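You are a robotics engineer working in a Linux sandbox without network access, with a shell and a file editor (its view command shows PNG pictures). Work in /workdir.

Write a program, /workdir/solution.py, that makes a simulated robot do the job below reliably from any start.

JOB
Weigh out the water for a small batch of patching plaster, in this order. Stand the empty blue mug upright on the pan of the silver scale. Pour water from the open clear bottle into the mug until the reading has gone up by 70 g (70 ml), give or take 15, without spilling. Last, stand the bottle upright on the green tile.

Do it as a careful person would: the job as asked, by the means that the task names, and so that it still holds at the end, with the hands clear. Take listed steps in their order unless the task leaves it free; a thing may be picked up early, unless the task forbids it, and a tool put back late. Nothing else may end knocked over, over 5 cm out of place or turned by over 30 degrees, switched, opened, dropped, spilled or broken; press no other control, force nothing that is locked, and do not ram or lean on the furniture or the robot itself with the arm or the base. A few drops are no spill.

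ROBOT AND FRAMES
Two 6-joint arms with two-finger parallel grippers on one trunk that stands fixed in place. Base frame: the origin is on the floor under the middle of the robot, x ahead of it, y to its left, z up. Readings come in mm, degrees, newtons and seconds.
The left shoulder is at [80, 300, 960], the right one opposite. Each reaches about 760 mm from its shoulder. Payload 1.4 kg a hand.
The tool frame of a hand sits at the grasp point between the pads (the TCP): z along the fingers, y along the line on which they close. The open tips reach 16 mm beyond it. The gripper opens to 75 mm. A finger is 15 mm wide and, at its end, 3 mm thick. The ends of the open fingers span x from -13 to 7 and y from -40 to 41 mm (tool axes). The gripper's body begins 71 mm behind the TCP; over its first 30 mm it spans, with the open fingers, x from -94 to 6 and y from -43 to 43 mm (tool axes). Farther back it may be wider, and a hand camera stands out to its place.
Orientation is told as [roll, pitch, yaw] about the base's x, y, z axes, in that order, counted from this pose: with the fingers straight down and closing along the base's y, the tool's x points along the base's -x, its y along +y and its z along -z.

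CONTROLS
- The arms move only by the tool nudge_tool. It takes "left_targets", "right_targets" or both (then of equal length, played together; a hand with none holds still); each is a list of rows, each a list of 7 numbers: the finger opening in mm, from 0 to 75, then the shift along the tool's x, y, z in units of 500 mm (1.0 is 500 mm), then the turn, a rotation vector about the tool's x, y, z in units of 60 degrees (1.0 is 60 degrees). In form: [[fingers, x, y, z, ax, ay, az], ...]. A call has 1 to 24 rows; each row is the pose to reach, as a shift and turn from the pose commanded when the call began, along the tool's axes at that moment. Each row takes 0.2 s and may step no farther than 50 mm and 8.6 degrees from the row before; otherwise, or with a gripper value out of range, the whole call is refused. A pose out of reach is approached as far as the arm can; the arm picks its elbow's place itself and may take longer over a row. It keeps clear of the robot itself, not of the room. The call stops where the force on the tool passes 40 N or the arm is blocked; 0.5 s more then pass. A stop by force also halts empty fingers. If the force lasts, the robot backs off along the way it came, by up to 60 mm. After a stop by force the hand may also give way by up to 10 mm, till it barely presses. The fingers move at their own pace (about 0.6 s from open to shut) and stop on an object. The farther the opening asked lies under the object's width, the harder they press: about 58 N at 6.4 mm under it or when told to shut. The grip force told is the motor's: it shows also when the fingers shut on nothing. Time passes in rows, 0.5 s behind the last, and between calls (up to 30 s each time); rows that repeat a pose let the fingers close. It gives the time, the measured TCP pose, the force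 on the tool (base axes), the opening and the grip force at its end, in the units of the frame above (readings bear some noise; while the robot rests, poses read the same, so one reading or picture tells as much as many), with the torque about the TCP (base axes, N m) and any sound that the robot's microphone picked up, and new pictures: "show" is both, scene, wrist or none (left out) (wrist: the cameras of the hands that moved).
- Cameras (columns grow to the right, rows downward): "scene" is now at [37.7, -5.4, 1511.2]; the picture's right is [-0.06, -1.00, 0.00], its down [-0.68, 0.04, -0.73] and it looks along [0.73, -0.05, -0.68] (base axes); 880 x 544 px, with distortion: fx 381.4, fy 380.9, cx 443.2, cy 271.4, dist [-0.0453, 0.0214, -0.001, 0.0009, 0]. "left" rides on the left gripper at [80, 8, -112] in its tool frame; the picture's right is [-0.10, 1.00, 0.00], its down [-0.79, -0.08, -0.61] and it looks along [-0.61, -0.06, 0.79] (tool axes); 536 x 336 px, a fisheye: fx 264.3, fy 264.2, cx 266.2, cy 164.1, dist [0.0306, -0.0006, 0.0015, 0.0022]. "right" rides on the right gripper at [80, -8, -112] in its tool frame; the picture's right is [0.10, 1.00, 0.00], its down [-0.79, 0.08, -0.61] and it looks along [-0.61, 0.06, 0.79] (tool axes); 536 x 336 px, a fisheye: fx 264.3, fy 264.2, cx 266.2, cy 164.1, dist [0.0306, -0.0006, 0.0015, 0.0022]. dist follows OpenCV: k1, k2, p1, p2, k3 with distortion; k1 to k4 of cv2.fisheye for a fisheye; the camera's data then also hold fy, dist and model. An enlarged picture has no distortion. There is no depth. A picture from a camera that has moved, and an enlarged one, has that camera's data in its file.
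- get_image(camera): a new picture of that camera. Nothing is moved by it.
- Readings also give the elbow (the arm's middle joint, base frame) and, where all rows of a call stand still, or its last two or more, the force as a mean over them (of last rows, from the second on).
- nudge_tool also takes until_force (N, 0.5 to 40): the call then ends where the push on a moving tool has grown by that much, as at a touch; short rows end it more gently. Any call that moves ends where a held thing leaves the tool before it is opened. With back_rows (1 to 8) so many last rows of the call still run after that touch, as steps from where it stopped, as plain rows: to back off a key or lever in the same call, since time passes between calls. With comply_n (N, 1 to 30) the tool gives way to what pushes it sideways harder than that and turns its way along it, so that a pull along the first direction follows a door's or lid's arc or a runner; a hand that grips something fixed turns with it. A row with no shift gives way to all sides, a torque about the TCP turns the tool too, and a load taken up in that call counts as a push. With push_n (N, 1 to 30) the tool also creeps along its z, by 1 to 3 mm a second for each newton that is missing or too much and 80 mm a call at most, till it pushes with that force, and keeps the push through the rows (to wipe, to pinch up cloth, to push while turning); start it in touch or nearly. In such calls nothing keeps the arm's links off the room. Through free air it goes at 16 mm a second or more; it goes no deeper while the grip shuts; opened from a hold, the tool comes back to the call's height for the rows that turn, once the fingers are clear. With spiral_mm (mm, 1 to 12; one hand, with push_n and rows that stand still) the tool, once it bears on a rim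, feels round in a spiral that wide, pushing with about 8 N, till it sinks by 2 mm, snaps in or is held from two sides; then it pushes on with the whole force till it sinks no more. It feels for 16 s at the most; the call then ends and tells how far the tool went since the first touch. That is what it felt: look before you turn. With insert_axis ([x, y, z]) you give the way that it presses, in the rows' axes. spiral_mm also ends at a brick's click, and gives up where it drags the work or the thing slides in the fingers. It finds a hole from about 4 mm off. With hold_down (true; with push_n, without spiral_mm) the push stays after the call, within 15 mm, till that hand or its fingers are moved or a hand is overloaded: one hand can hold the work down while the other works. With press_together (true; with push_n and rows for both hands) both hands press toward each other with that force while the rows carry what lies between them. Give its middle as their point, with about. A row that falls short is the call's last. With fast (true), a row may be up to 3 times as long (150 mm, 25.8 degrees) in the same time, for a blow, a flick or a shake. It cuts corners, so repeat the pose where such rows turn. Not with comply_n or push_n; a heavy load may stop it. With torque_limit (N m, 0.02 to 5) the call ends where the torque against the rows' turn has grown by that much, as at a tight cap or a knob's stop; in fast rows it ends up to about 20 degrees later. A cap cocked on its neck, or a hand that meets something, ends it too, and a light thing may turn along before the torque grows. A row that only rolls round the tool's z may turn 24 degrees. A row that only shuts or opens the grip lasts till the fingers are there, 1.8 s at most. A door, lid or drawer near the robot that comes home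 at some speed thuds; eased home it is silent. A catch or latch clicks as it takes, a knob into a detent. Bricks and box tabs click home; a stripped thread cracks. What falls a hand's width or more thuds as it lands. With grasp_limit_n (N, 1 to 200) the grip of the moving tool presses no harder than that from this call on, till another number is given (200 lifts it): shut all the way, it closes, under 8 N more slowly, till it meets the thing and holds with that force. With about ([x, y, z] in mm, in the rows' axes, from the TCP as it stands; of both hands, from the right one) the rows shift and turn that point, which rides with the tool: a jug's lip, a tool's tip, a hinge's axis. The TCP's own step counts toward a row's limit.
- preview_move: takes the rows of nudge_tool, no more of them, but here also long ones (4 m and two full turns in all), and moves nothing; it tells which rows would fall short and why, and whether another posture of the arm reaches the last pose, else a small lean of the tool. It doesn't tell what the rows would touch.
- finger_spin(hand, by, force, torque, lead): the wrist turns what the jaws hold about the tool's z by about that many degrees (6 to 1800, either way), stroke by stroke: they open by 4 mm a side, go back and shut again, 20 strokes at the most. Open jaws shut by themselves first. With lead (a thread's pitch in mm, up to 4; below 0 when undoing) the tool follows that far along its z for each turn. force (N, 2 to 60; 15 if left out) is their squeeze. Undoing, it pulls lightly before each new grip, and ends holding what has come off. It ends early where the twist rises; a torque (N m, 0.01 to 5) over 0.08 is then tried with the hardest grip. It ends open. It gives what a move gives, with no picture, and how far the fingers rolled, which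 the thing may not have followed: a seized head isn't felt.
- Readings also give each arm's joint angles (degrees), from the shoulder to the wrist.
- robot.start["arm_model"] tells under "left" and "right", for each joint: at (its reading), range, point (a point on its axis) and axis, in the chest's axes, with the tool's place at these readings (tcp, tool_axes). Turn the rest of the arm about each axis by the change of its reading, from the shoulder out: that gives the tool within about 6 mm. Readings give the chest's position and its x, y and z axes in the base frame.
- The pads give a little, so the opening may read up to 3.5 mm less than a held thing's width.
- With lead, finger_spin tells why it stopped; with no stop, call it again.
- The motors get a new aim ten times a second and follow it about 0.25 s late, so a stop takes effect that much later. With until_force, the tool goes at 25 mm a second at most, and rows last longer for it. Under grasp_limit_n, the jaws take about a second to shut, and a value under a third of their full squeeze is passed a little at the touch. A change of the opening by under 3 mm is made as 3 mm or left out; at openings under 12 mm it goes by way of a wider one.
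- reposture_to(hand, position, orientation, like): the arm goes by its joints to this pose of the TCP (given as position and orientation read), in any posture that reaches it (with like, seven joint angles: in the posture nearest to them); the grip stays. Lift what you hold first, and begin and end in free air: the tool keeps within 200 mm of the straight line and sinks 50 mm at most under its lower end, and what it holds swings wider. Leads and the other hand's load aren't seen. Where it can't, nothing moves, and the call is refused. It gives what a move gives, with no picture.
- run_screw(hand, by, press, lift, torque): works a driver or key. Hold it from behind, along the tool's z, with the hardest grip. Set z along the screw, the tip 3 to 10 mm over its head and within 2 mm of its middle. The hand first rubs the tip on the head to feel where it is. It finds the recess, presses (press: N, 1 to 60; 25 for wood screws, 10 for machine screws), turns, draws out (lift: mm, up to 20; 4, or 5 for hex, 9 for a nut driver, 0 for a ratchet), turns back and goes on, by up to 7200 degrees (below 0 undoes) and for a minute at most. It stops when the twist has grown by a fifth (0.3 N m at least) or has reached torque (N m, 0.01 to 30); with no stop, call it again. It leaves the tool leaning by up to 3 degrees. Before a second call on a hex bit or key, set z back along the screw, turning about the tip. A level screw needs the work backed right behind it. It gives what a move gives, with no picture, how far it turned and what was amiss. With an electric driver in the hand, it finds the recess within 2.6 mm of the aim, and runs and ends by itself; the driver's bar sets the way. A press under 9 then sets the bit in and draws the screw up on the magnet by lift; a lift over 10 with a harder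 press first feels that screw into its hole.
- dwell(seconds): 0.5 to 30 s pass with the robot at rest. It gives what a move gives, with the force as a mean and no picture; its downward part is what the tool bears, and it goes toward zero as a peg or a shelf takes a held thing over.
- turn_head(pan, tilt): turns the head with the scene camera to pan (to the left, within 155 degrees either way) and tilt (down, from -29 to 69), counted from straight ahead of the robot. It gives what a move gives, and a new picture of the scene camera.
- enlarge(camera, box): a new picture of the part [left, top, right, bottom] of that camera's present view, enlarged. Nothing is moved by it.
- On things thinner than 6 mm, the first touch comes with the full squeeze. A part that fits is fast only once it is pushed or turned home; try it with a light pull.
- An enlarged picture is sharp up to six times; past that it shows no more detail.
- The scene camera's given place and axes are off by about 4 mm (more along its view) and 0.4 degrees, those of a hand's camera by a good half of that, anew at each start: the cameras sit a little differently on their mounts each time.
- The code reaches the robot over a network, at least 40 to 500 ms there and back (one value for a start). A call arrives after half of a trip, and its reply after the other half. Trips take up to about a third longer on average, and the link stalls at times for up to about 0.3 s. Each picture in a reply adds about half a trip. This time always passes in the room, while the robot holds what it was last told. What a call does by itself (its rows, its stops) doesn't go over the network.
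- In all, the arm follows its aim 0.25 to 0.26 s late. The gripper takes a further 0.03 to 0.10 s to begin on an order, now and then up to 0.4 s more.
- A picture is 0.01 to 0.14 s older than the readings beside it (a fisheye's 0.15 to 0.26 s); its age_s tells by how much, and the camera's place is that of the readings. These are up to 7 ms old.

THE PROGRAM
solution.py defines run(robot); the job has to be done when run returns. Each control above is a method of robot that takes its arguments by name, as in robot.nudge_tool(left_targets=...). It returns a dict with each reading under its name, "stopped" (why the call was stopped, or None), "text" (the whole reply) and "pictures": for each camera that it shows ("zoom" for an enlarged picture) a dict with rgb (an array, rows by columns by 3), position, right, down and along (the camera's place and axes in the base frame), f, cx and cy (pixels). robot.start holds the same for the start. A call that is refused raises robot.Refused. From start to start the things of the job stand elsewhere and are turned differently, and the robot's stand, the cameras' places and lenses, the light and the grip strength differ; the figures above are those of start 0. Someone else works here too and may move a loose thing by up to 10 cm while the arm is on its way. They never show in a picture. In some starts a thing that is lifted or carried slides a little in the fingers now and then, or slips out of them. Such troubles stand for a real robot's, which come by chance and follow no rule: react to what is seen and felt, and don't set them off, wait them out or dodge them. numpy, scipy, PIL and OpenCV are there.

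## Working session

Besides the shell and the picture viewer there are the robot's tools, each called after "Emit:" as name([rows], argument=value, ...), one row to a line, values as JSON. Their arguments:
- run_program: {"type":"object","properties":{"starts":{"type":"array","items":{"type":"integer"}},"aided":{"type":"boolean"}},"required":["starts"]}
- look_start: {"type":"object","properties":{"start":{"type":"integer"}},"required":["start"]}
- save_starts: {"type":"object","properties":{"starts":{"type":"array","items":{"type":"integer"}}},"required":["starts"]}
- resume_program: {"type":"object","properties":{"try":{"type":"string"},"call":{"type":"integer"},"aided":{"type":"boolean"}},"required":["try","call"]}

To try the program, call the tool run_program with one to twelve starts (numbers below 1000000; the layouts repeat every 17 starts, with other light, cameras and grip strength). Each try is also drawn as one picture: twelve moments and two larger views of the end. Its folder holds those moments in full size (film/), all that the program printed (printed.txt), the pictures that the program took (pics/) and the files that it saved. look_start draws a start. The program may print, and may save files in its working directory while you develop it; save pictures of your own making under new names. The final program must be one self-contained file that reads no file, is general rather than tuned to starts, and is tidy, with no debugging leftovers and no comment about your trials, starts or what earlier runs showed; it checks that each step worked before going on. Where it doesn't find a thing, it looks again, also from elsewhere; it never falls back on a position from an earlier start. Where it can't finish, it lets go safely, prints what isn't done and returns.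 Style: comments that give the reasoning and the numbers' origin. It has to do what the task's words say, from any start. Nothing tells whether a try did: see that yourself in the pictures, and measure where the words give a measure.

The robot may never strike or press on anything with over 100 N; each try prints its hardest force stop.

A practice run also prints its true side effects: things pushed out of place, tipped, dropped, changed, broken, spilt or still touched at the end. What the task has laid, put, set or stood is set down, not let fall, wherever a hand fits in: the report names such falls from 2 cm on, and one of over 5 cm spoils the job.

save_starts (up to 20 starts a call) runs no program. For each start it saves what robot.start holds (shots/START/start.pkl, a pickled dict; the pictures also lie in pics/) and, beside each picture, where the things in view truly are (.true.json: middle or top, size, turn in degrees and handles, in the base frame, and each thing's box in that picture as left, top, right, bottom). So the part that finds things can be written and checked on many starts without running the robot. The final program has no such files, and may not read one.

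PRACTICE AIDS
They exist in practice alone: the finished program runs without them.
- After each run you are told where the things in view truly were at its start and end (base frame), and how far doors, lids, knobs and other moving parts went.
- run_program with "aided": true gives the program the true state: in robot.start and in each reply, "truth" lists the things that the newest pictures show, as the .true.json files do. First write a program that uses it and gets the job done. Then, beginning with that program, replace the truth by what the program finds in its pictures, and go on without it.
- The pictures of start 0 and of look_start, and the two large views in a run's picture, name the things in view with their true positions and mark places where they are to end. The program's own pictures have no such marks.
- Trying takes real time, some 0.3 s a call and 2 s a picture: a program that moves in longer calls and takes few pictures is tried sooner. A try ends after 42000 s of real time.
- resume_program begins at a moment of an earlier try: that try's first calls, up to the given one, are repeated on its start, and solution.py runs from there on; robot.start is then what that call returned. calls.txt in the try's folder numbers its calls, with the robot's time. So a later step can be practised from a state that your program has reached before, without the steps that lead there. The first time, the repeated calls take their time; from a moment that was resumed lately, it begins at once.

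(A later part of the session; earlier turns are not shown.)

View /workdir/tmp/m0.png

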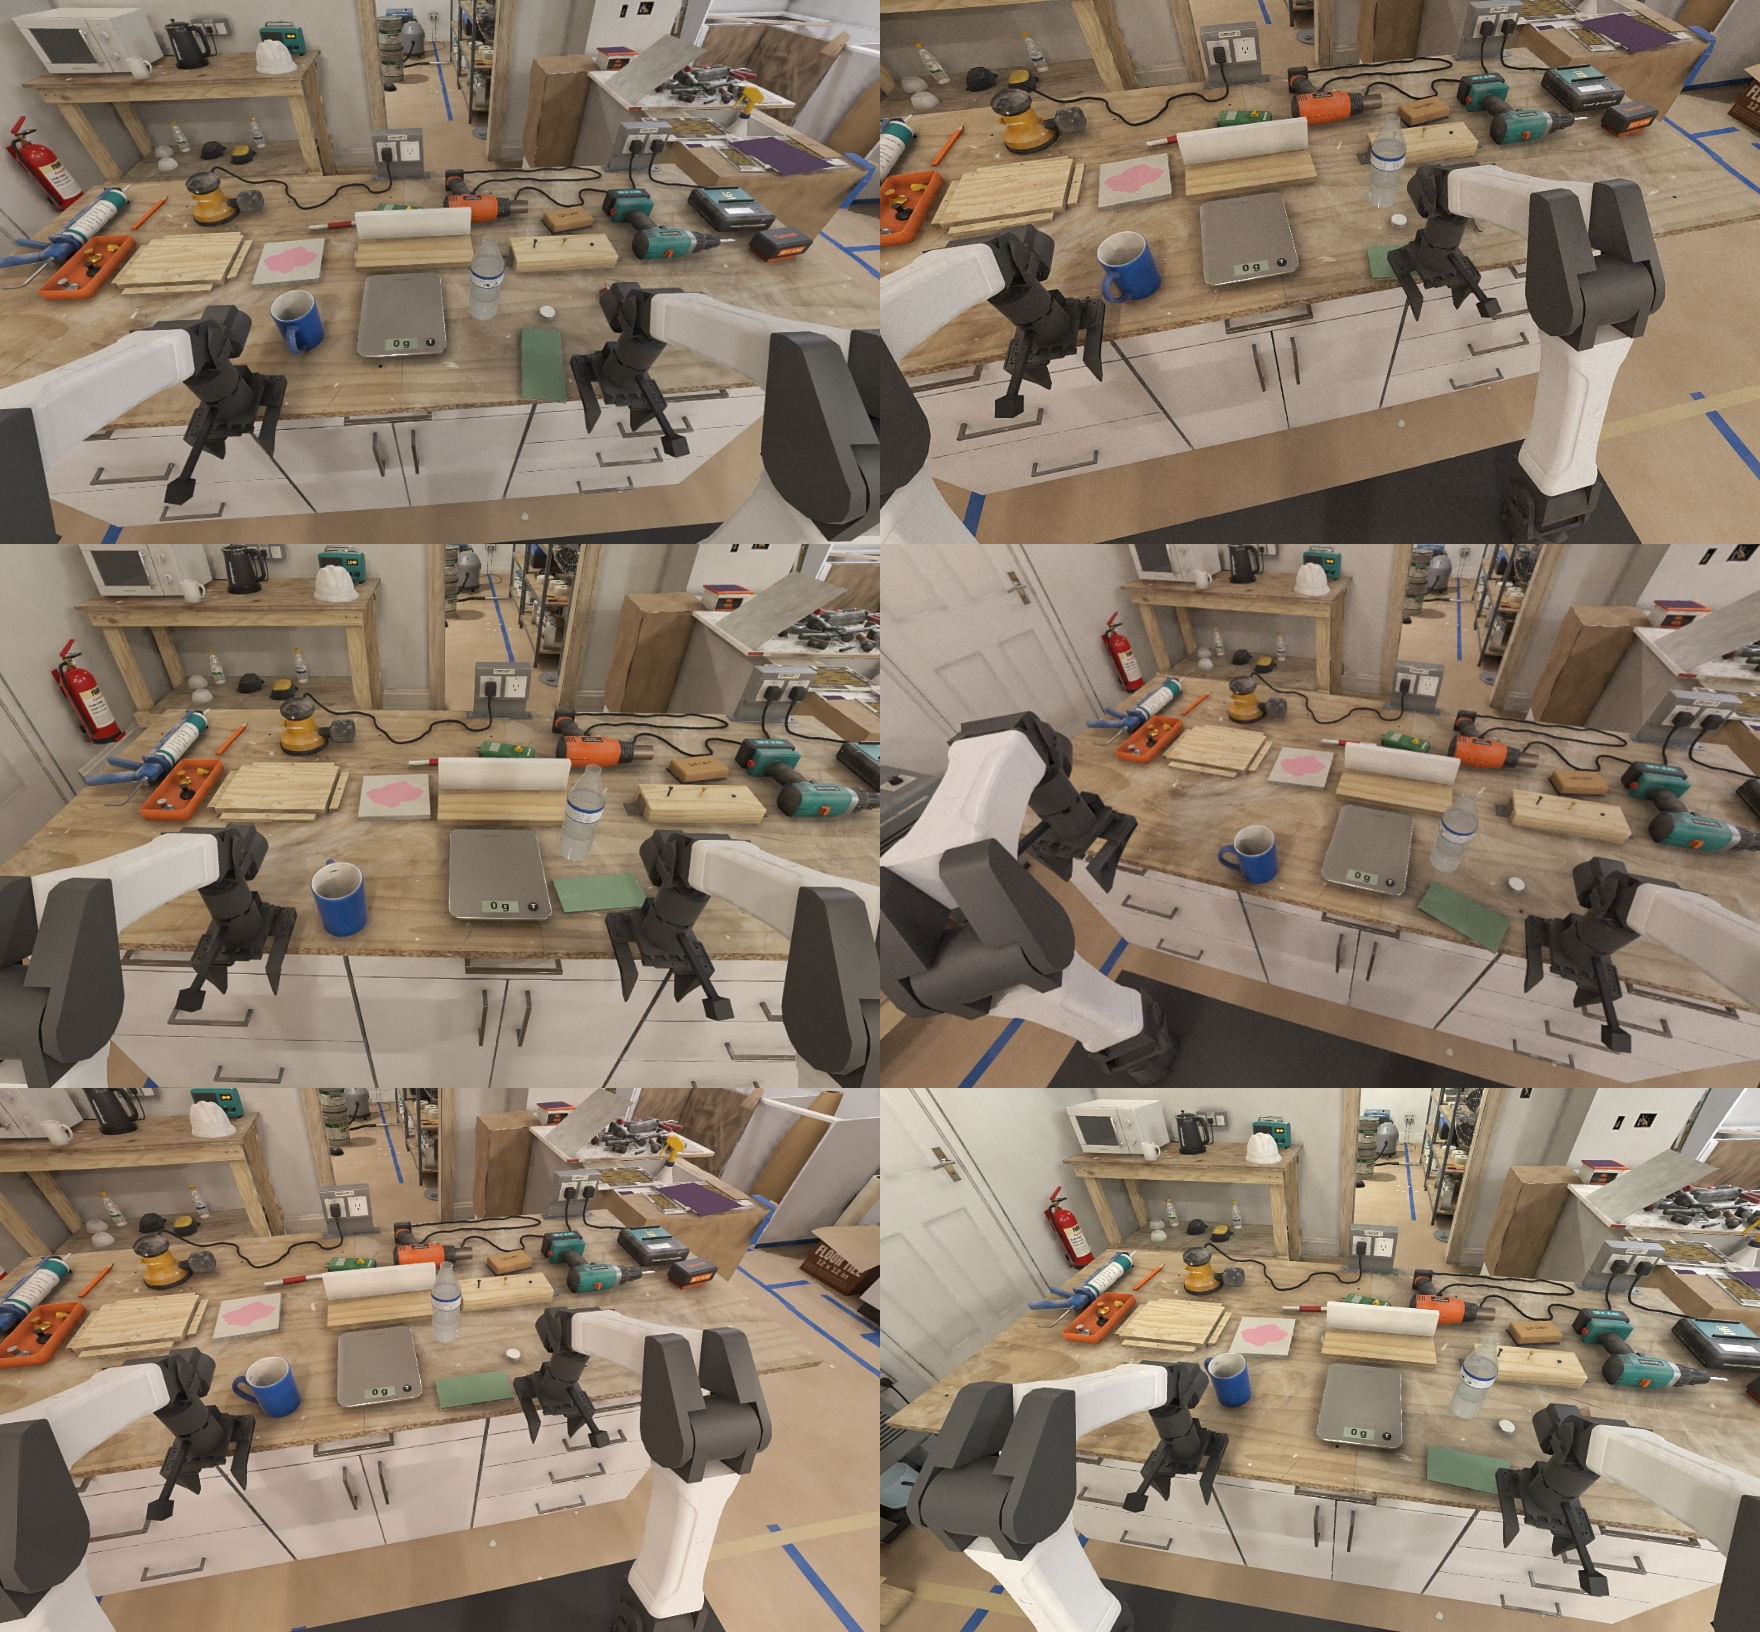

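View /workdir/tmp/m1.png

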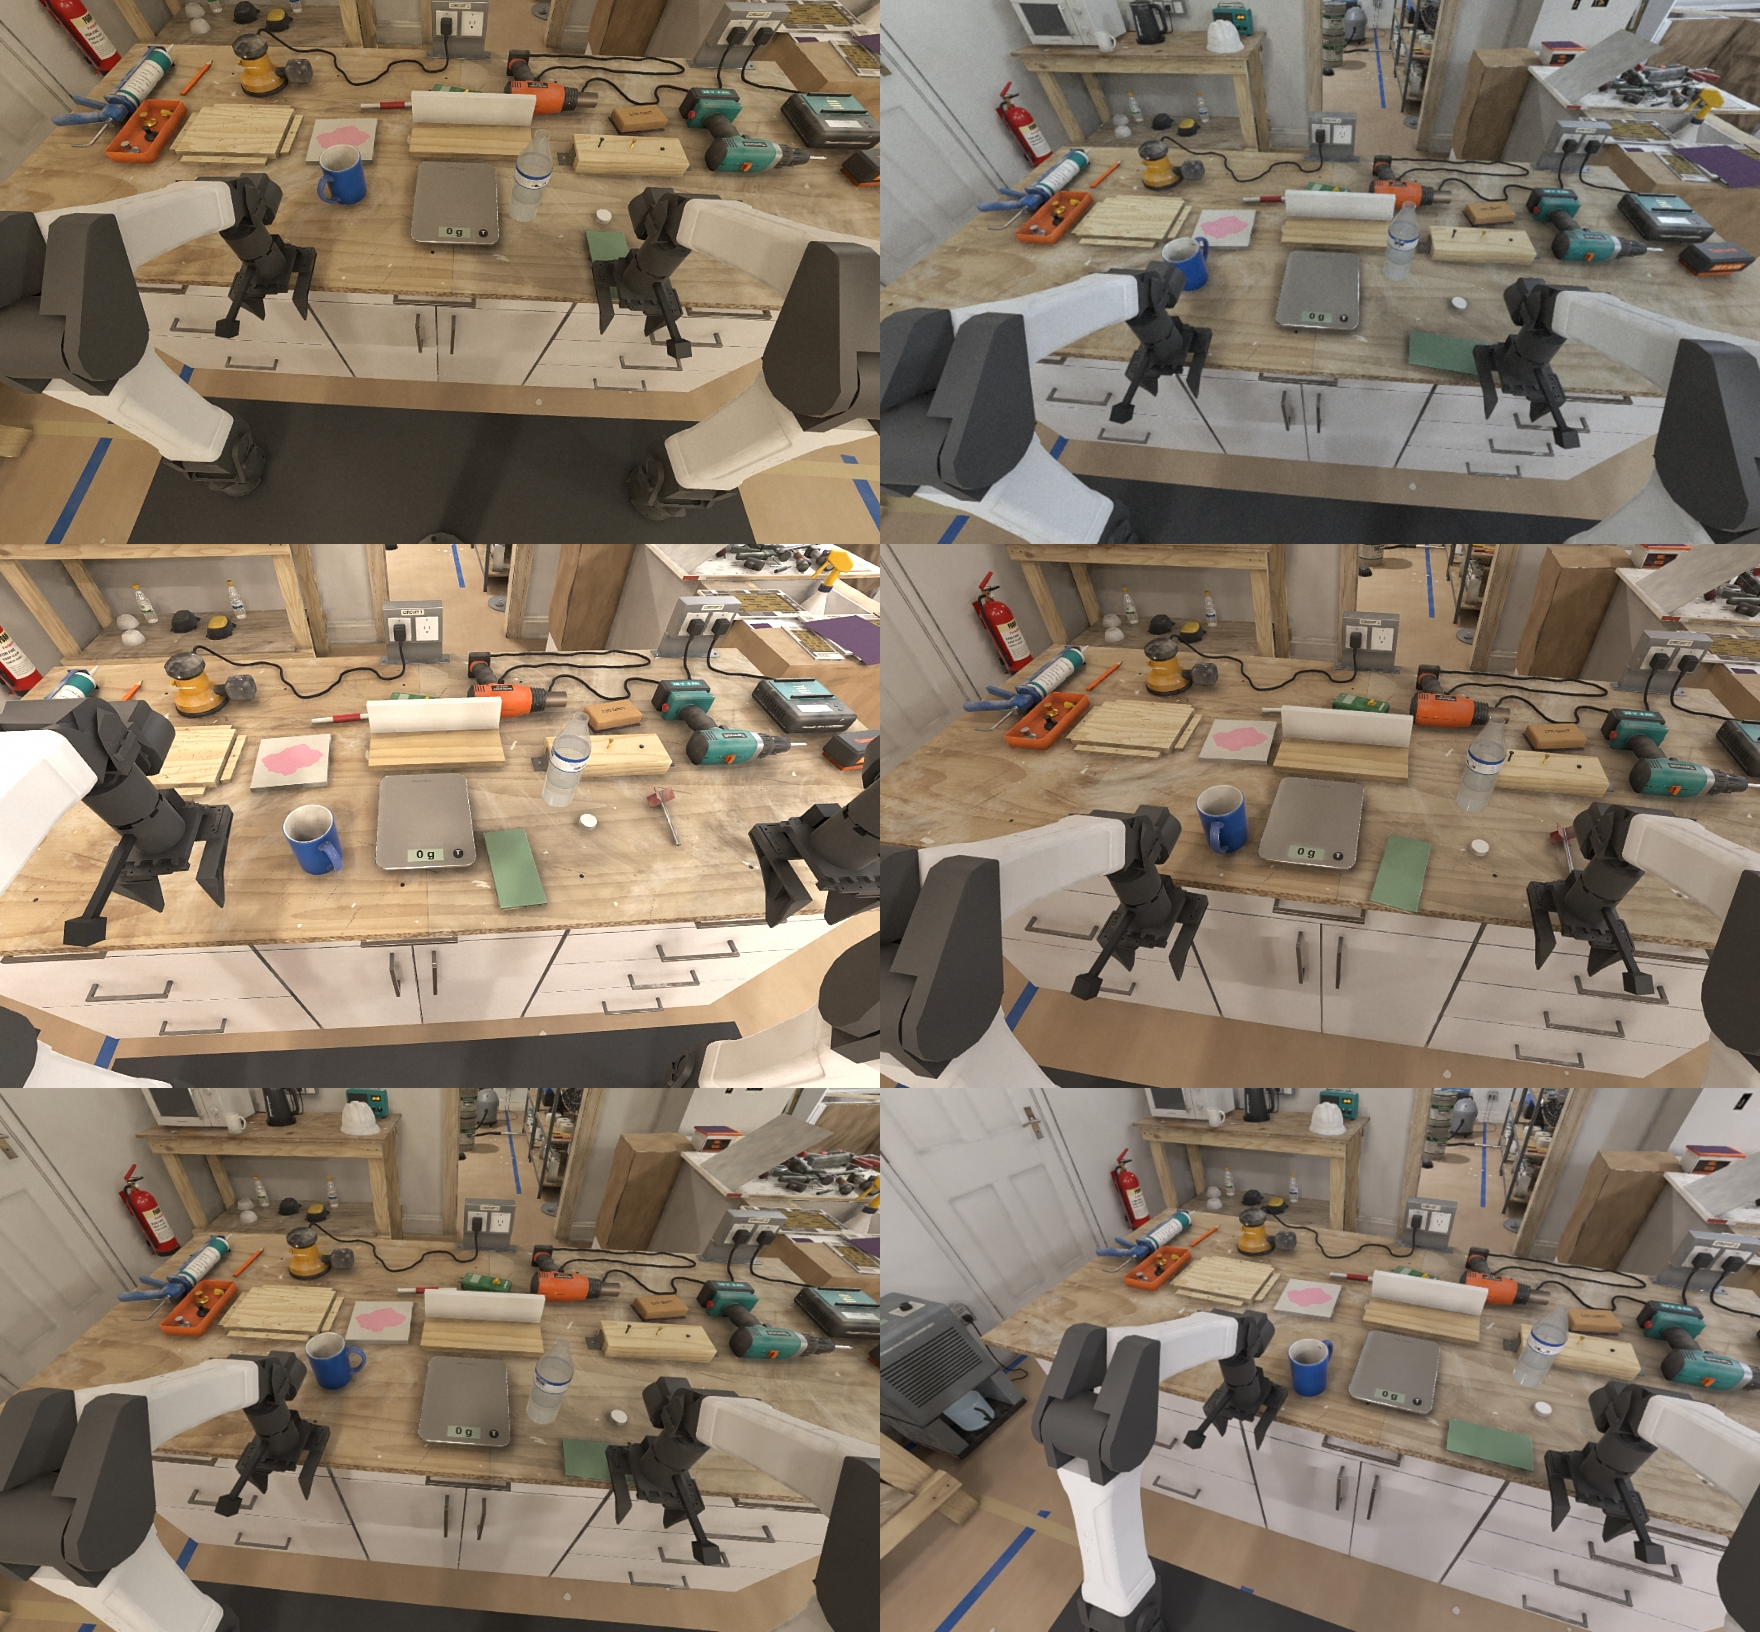

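View /workdir/tmp/m2.png

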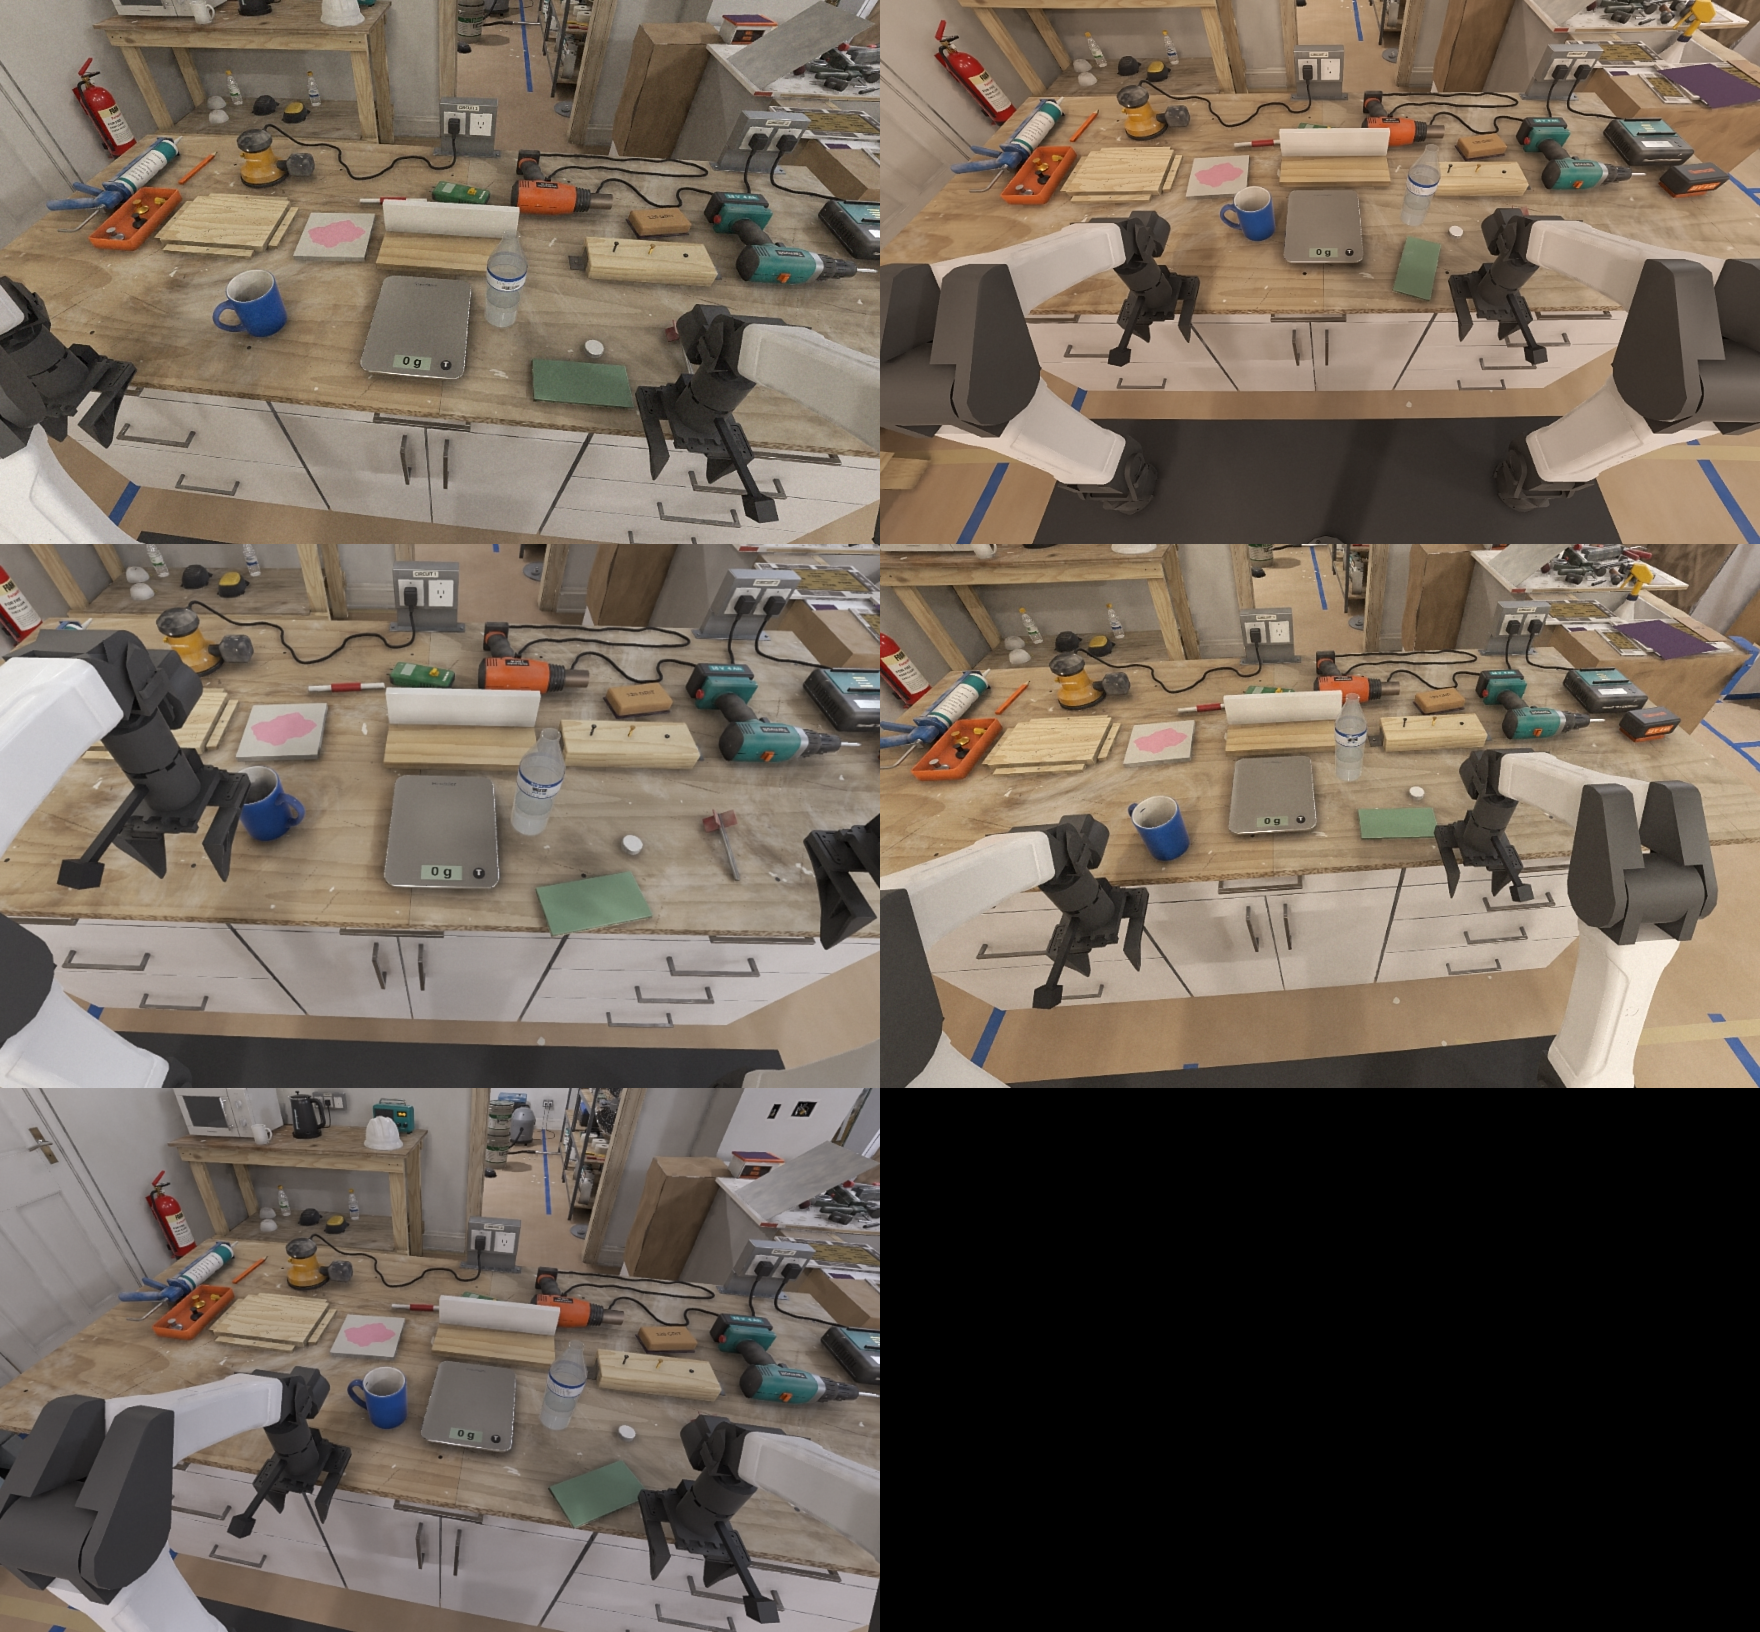

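```bash
cd /workdir; cat > solution.py <<'E'
import numpy as np, cv2, os, sys
def run(robot):
    print(os.getcwd(), sys.version, os.listdir('.'))
    print(robot.start['truth'] if 'truth' in robot.start else None)
    for box in ([350,265,455,365],[440,228,540,328],[255,280,340,365],[380,330,445,358]):
        r=robot.enlarge(camera='scene',box=box)
        p=r['pictures']['zoom']
        print({k:(v if k!='rgb' else v.shape) for k,v in p.items()}, [k for k in r])
        print(r['text'])
    rows=[[75,0,0,-0.06*i,0,0,0] for i in range(1,7)]
    r=robot.nudge_tool(left_targets=rows,right_targets=rows,show='both')
    print(r['text'])
    r=robot.preview_move(right_targets=[[75,0,0,0,0,-1.0,0]])
    print(r['text'])
    r=robot.enlarge(camera='right',box=[150,100,400,260])
    p=r['pictures']['zoom']
    print({k:(v if k!='rgb' else v.shape) for k,v in p.items()}, [k for k in r])
    r=robot.dwell(seconds=1)
    print(r['text'])
    r=robot.turn_head(pan=0,tilt=50)
    print(r['text'])
    print({k:(v if k!='rgb' else v.shape) for k,v in r['pictures']['scene'].items()})
E
```

```text
(no output)
```

Emit:
run_program(starts=[0], aided=true)

```text
start 0: the program ran to its end; ended at 6 s after 9 calls; force stops 0; side effects: none; picture: runs/002_start0/film.png
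truly, at the start (base frame, mm): mug middle [505.0, 241.0, 942.0], turned -175.0 degrees; tint scale pan top [584.0, 50.0, 913.0], turned -90.0 degrees; water bottle middle [569.0, -119.0, 991.0], turned 155.0 degrees; wall tile middle [429.0, -209.0, 899.0], turned -12.0 degrees; water bottle cap middle [546.0, -250.0, 901.0], turned -90.0 degrees; small mixing paddle middle [543.0, -400.0, 908.0], turned -90.0 degrees; tint scale tare button middle [480.0, -5.0, 914.0], slid to -0.0 (shut 0.0, open 2.0); tint scale middle [566.0, 50.0, 904.0], turned -90.0 degrees; right worktop cabinet top drawer middle [644.0, -520.0, 774.0], slid to 0.0 (shut 0.0, open 439.0); proud brass screw middle [720.0, -330.0, 948.0], slid to 0.0 (shut 0.0, open 21.0); middle worktop cabinet drawer middle [644.0, 85.0, 774.0], slid to 0.0 (shut 0.0, open 439.0); proud black screw middle [720.0, -260.0, 948.0], slid to 0.0 (shut 0.0, open 21.0); filled drywall patch middle [750.0, 320.0, 901.0], turned -86.0 degrees
truly, at the end (base frame, mm): mug middle [505.0, 241.0, 942.0], turned -175.0 degrees; tint scale pan top [584.0, 50.0, 913.0], turned -90.0 degrees; water bottle middle [569.0, -119.0, 991.0], turned 155.0 degrees; wall tile middle [429.0, -209.0, 899.0], turned -12.0 degrees; water bottle cap middle [546.0, -250.0, 901.0], turned -90.0 degrees; small mixing paddle middle [543.0, -400.0, 908.0], turned -90.0 degrees; tint scale tare button middle [480.0, -5.0, 914.0], slid to -0.0 (shut 0.0, open 2.0); tint scale middle [566.0, 50.0, 904.0], turned -90.0 degrees; proud brass screw middle [720.0, -330.0, 948.0], slid to 0.0 (shut 0.0, open 21.0); proud black screw middle [720.0, -260.0, 948.0], slid to 0.0 (shut 0.0, open 21.0)
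truly, parts that move: tint scale tare button slides from 0 (shut) to 2 (open) mm: -0 at the start, -0 to -0 on the way, -0 at the end; right worktop cabinet top drawer slides from 0 (shut) to 439 (open) mm: 0 at the start, 0 to 0 on the way, 0 at the end; proud brass screw slides from 0 (shut) to 21 (open) mm: 0 at the start, 0 to 0 on the way, 0 at the end; middle worktop cabinet drawer slides from 0 (shut) to 439 (open) mm: 0 at the start, 0 to 0 on the way, 0 at the end; proud black screw slides from 0 (shut) to 21 (open) mm: 0 at the start, 0 to 0 on the way, 0 at the end
.0, -299.9, 1223.0]
left joints allow a turn about the tool's z of: [110.0, -110.0]
right joints allow a turn about the tool's z of: [110.0, -110.0]
chest position: [-0.1, -0.0, 959.9]
chest axes: [[1.0, 0.0, 0.0], [0.0, 1.0, 0.0], [0.0, 0.0, 1.0]]
head pan, tilt: [-3.7, 42.9]
every row is in reach
{'position': array([ 224.7, -309.2, 1146. ]), 'right': array([-0.098 ,  0.9952, -0.0053]), 'down': array([0.7826, 0.0804, 0.6172]), 'along': array([ 0.6146,  0.0564, -0.7868]), 'f': 503.9, 'cx': 246.0, 'cy': 231.6, 'age_s': 0.198, 'rgb': (536, 536, 3)} ['stopped', 'text', '1.91 times; it has an f, cx and cy of its own', 'truth', 'pictures']
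time_s: 4.5
left_position: [303.4, 298.9, 1031.2]
left_orientation: [-0.1, 0.4, -0.5]
left_contact_force: [-3.6, -1.1, -2.1]
left_mean force: [-3.33, -0.13, -2.43]
left_moment: [-0.01, -0.02, 0.02]
left_width: 75.0
left_grip_force: 0.0
left_joint angles: [0.2, 4.7, 0.0, 88.0, 87.7, 89.9, -0.2]
left_elbow: [101.9, 299.8, 1222.9]
right_position: [305.1, -302.4, 1034.0]
right_orientation: [-0.2, -0.5, 0.0]
right_contact_force: [-2.7, 0.2, -1.3]
right_mean force: [-1.96, -0.19, -1.6]
right_moment: [0.01, -0.03, 0.01]
right_width: 75.0
right_grip_force: 0.0
right_joint angles: [-0.4, 4.4, 0.0, 87.6, 87.6, 90.2, -0.4]
right_elbow: [100.0, -299.9, 1223.0]
chest position: [-0.1, -0.0, 959.9]
chest axes: [[1.0, 0.0, 0.0], [0.0, 1.0, 0.0], [0.0, 0.0, 1.0]]
head pan, tilt: [-3.7, 42.9]
time_s: 5.7
left_position: [303.5, 298.9, 1031.2]
left_orientation: [-0.1, 0.4, -0.5]
left_contact_force: [-3.2, -0.3, -1.2]
left_moment: [-0.03, -0.02, -0.02]
left_width: 75.0
left_grip_force: 0.1
left_joint angles: [0.2, 4.7, 0.0, 88.0, 87.7, 89.9, -0.2]
left_elbow: [101.9, 299.8, 1222.9]
right_position: [305.1, -302.4, 1034.0]
right_orientation: [-0.2, -0.5, 0.0]
right_contact_force: [-2.5, -0.6, -2.8]
right_moment: [-0.03, -0.04, 0.0]
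right_width: 75.0
right_grip_force: 0.1
right_joint angles: [-0.4, 4.4, 0.0, 87.6, 87.6, 90.2, -0.4]
right_elbow: [100.0, -299.9, 1223.0]
chest position: [-0.1, -0.0, 959.9]
chest axes: [[1.0, 0.0, 0.0], [0.0, 1.0, 0.0], [0.0, 0.0, 1.0]]
head pan, tilt: [0.1, 50.0]
{'position': array([3.1800e+01, 1.0000e-01, 1.5012e+03]), 'right': array([ 0.0016, -1.    ,  0.    ]), 'down': array([-0.7658, -0.0012, -0.6431]), 'along': array([ 0.6431,  0.001 , -0.7658]), 'f': 381.4, 'cx': 443.2, 'cy': 271.4, 'fy': 380.9, 'dist': array([-0.0453,  0.0214, -0.001 ,  0.0009,  0.    ]), 'model': 'radial', 'age_s': 0.029, 'rgb': (544, 880, 3)}
```

```bash
cd /workdir; ls -R runs/002_start0 | head -60; head -c 5000 runs/002_start0/printed.txt; cat runs/002_start0/calls.txt
```

```text
runs/002_start0:
calls.txt
film
film.png
pics
printed.txt
solution.py

runs/002_start0/film:
00_0s.png
01_0s.png
02_2s.png
03_2s.png
04_2s.png
05_2s.png
06_6s.png
07_6s.png
08_6s.png
09_6s.png
10_6s.png
11_6s.png

runs/002_start0/pics:
000_left.json
000_left.png
000_right.json
000_right.png
000_scene.json
000_scene.png
001_zoom.json
001_zoom.png
002_zoom.json
002_zoom.png
003_zoom.json
003_zoom.png
004_zoom.json
004_zoom.png
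005_left.json
005_left.png
005_right.json
005_right.png
005_scene.json
005_scene.png
007_zoom.json
007_zoom.png
009_scene.json
009_scene.png
/workdir/runs/002_start0 3.13.15 (main, Aug  5 2026, 12:25:43) [GCC 15.3.0] ['.link', 'solution.py', 'printed.txt', 'pics']
[{'name': 'mug', 'centre': [505.0, 241.0, 942.0], 'size': [116.0, 78.0, 95.0], 'yaw': -175.0, 'tilt': 0, 'foot_top_z': [895.0, 990.0], 'handles': [[452.0, 237.0, 950.0]]}, {'name': 'tint scale pan', 'top': [584.0, 50.0, 913.0], 'size': [146.0, 140.0], 'yaw': -90.0}, {'name': 'water bottle', 'centre': [569.0, -119.0, 991.0], 'size': [64.0, 64.0, 192.0], 'yaw': 155.0, 'tilt': 0, 'foot_top_z': [895.0, 1087.0]}, {'name': 'wall tile', 'centre': [429.0, -209.0, 899.0], 'size': [152.0, 76.0, 8.0], 'yaw': -12.0, 'tilt': 0, 'foot_top_z': [895.0, 903.0]}, {'name': 'water bottle cap', 'centre': [546.0, -250.0, 901.0], 'size': [31.0, 31.0, 12.0], 'yaw': -90.0, 'tilt': 0, 'foot_top_z': [895.0, 907.0]}, {'name': 'small mixing paddle', 'centre': [543.0, -400.0, 908.0], 'size': [35.0, 115.0, 35.0], 'yaw': -90.0, 'tilt': 9, 'foot_top_z': [881.0, 934.0]}, {'name': 'tint scale tare button', 'centre': [480.0, -5.0, 914.0], 'handles': [[480.0, -5.0, 916.0]], 'moves': 'slides', 'axis': [0.0, 0.0, -1.0], 'now': -0.0, 'shut_open': [0.0, 2.0]}, {'name': 'tint scale', 'centre': [566.0, 50.0, 904.0], 'size': [170.0, 220.0, 18.0], 'yaw': -90.0, 'tilt': 0, 'foot_top_z': [895.0, 913.0]}, {'name': 'right worktop cabinet top drawer', 'centre': [644.0, -520.0, 774.0], 'handles': [[388.0, -520.0, 795.0]], 'moves': 'slides', 'axis': [-1.0, 0.0, 0.0], 'now': 0.0, 'shut_open': [0.0, 439.0]}, {'name': 'proud brass screw', 'centre': [720.0, -330.0, 948.0], 'moves': 'slides', 'axis': [0.0, 0.0, -1.0], 'now': 0.0, 'shut_open': [0.0, 21.0]}, {'name': 'middle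 worktop cabinet drawer', 'centre': [644.0, 85.0, 774.0], 'handles': [[388.0, 85.0, 795.0]], 'moves': 'slides', 'axis': [-1.0, 0.0, 0.0], 'now': 0.0, 'shut_open': [0.0, 439.0]}, {'name': 'proud black screw', 'centre': [720.0, -260.0, 948.0], 'moves': 'slides', 'axis': [0.0, 0.0, -1.0], 'now': 0.0, 'shut_open': [0.0, 21.0]}, {'name': 'filled drywall patch', 'centre': [750.0, 320.0, 901.0], 'size': [150.0, 150.0, 13.0], 'yaw': -86.0, 'tilt': 0, 'foot_top_z': [895.0, 908.0]}]
{'position': array([  37.7,   -5.4, 1511.2]), 'right': array([-0.0639, -0.998 ,  0.    ]), 'down': array([-0.6789,  0.0435, -0.7329]), 'along': array([ 0.7314, -0.0468, -0.6803]), 'f': 2051.7, 'cx': 660.5, 'cy': 34.3, 'age_s': 0.025, 'rgb': (542, 880, 3)} ['stopped', 'text', '5.38 times; it has an f, cx and cy of its own', 'truth', 'pictures']
5.38 times; it has an f, cx and cy of its own
{'position': array([  37.7,   -5.4, 1511.2]), 'right': array([-0.0639, -0.998 ,  0.    ]), 'down': array([-0.6789,  0.0435, -0.7329]), 'along': array([ 0.7314, -0.0468, -0.6803]), 'f': 2058.4, 'cx': 186.6, 'cy': 234.8, 'age_s': 0.015, 'rgb': (542, 880, 3)} ['stopped', 'text', '5.40 times; it has an f, cx and cy of its own', 'truth', 'pictures']
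5.40 times; it has an f, cx and cy of its own
{'position': array([  37.7,   -5.4, 1511.2]), 'right': array([-0.0639, -0.998 ,  0.    ]), 'down': array([-0.6789,  0.0435, -0.7329]), 'along': array([ 0.7314, -0.0468, -0.6803]), 'f': 2390.7, 'cx': 1362.8, 'cy': -54.2, 'age_s': 0.024, 'rgb': (542, 880, 3)} ['stopped', 'text', '6.27 times; it has an f, cx and cy of its own', 'truth', 'pictures']
6.27 times; it has an f, cx and cy of its own
{'position': array([  37.7,   -5.4, 1511.2]), 'right': array([-0.0639, -0.998 ,  0.    ]), 'down': array([-0.6789,  0.0435, -0.7329]), 'along': array([ 0.7314, -0.0468, -0.6803]), 'f': 5140.5, 'cx': 855.3, 'cy': -712.1, 'age_s': 0.024, 'rgb': (542, 880, 3)} ['stopped', 'text', '13.48 times; it has an f, cx and cy of its own', 'truth', 'pictures']
13.48 times; it has an f, cx and cy of its own
time_s: 2.4
left_position: [303.3, 299.0, 1031.1]
left_orientation: [-0.1, 0.5, -0.5]
left_contact_force: [-5.0, 0.9, -2.7]
left_moment: [0.0, -0.05, 0.02]
left_width: 75.0
left_grip_force: 0.0
left_joint angles: [0.2, 4.7, 0.0, 88.0, 87.7, 89.9, -0.2]
left_elbow: [101.9, 299.8, 1222.9]
left hand out of reach, approached as far as the arm can: row 5 (row 5: joint 4 at its end (1 is at the shoulder); short by 10.0 mm and 0.0 degrees)
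right_position: [304.6, -303.0, 1034.2]
right_orientation: [-0.2, -0.4, -0.1]
right_contact_force: [-6.2, 0.8, -3.2]
right_moment: [0.02, -0.05, -0.03]
right_width: 75.0
right_grip_force: 0.1
right_joint angles: [-0.5, 4.4, 0.0, 87.6, 87.6, 90.2, -0.4]
right_elbow: [100.0, -299.9, 1223.0]
left joints allow a turn about the tool's z of: [110.0, -110.0]
right joints allow a turn about the tool's z of: [110.0, -110.0]
chest position: [-0.1, -0.0, 959.9]
chest axes: [[1.0, 0.0, 0.0], [0.0, 1.0, 0.0], [0.0, 0.0, 1.0]]
head pan, tilt: [-3.7, 42.9]
every row is in reach
{'position': array([ 224.7, -309.2, 1146. ]), 'right': array([-0.098 ,  0.9952, -0.0053]), 'down': array([0.7826, 0.0804, 0.6172]), 'along': array([ 0.6146,  0.0564, -0.7868]), 'f': 503.9, 'cx': 246.0, 'cy': 231.6, 'age_s': 0.198, 'rgb': (536, 536, 3)} ['stopped', 'text', '1 0.1 s enlarge
2 0.3 s enlarge
3 0.5 s enlarge
4 0.7 s enlarge
5 2.4 s nudge_tool
6 2.7 s preview_move
7 2.8 s enlarge
8 4.5 s dwell
9 5.7 s turn_head
```

```bash
cd /workdir; cat > mont.py <<'E'
import sys,cv2,numpy as np
# usage: mont.py out cols width files...
out,cols,w=sys.argv[1],int(sys.argv[2]),int(sys.argv[3])
ims=[]
for f in sys.argv[4:]:
    im=cv2.imread(f); s=w/im.shape[1]
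    im=cv2.resize(im,(w,int(im.shape[0]*s)),interpolation=cv2.INTER_AREA if s<1 else cv2.INTER_CUBIC)
    lab='/'.join(f.split('/')[-3:]).replace('/pics','').replace('.png','')
    cv2.putText(im,lab,(3,12),0,0.4,(0,0,0),3);cv2.putText(im,lab,(3,12),0,0.4,(0,255,255),1)
    ims.append(im)
rows=[]
for i in range(0,len(ims),cols):
    r=ims[i:i+cols]; h=max(x.shape[0] for x in r)
    r=[np.pad(x,((0,h-x.shape[0]),(0,0),(0,0))) for x in r]
    while len(r)<cols: r.append(np.zeros((h,w,3),np.uint8))
    rows.append(np.hstack(r))
cv2.imwrite(out,np.vstack(rows))
E
R=runs/002_start0/pics; python3 mont.py tmp/a.png 2 880 $R/00[1-4]_zoom.png $R/005_right.png $R/005_scene.png
```

```text
(no output)
```

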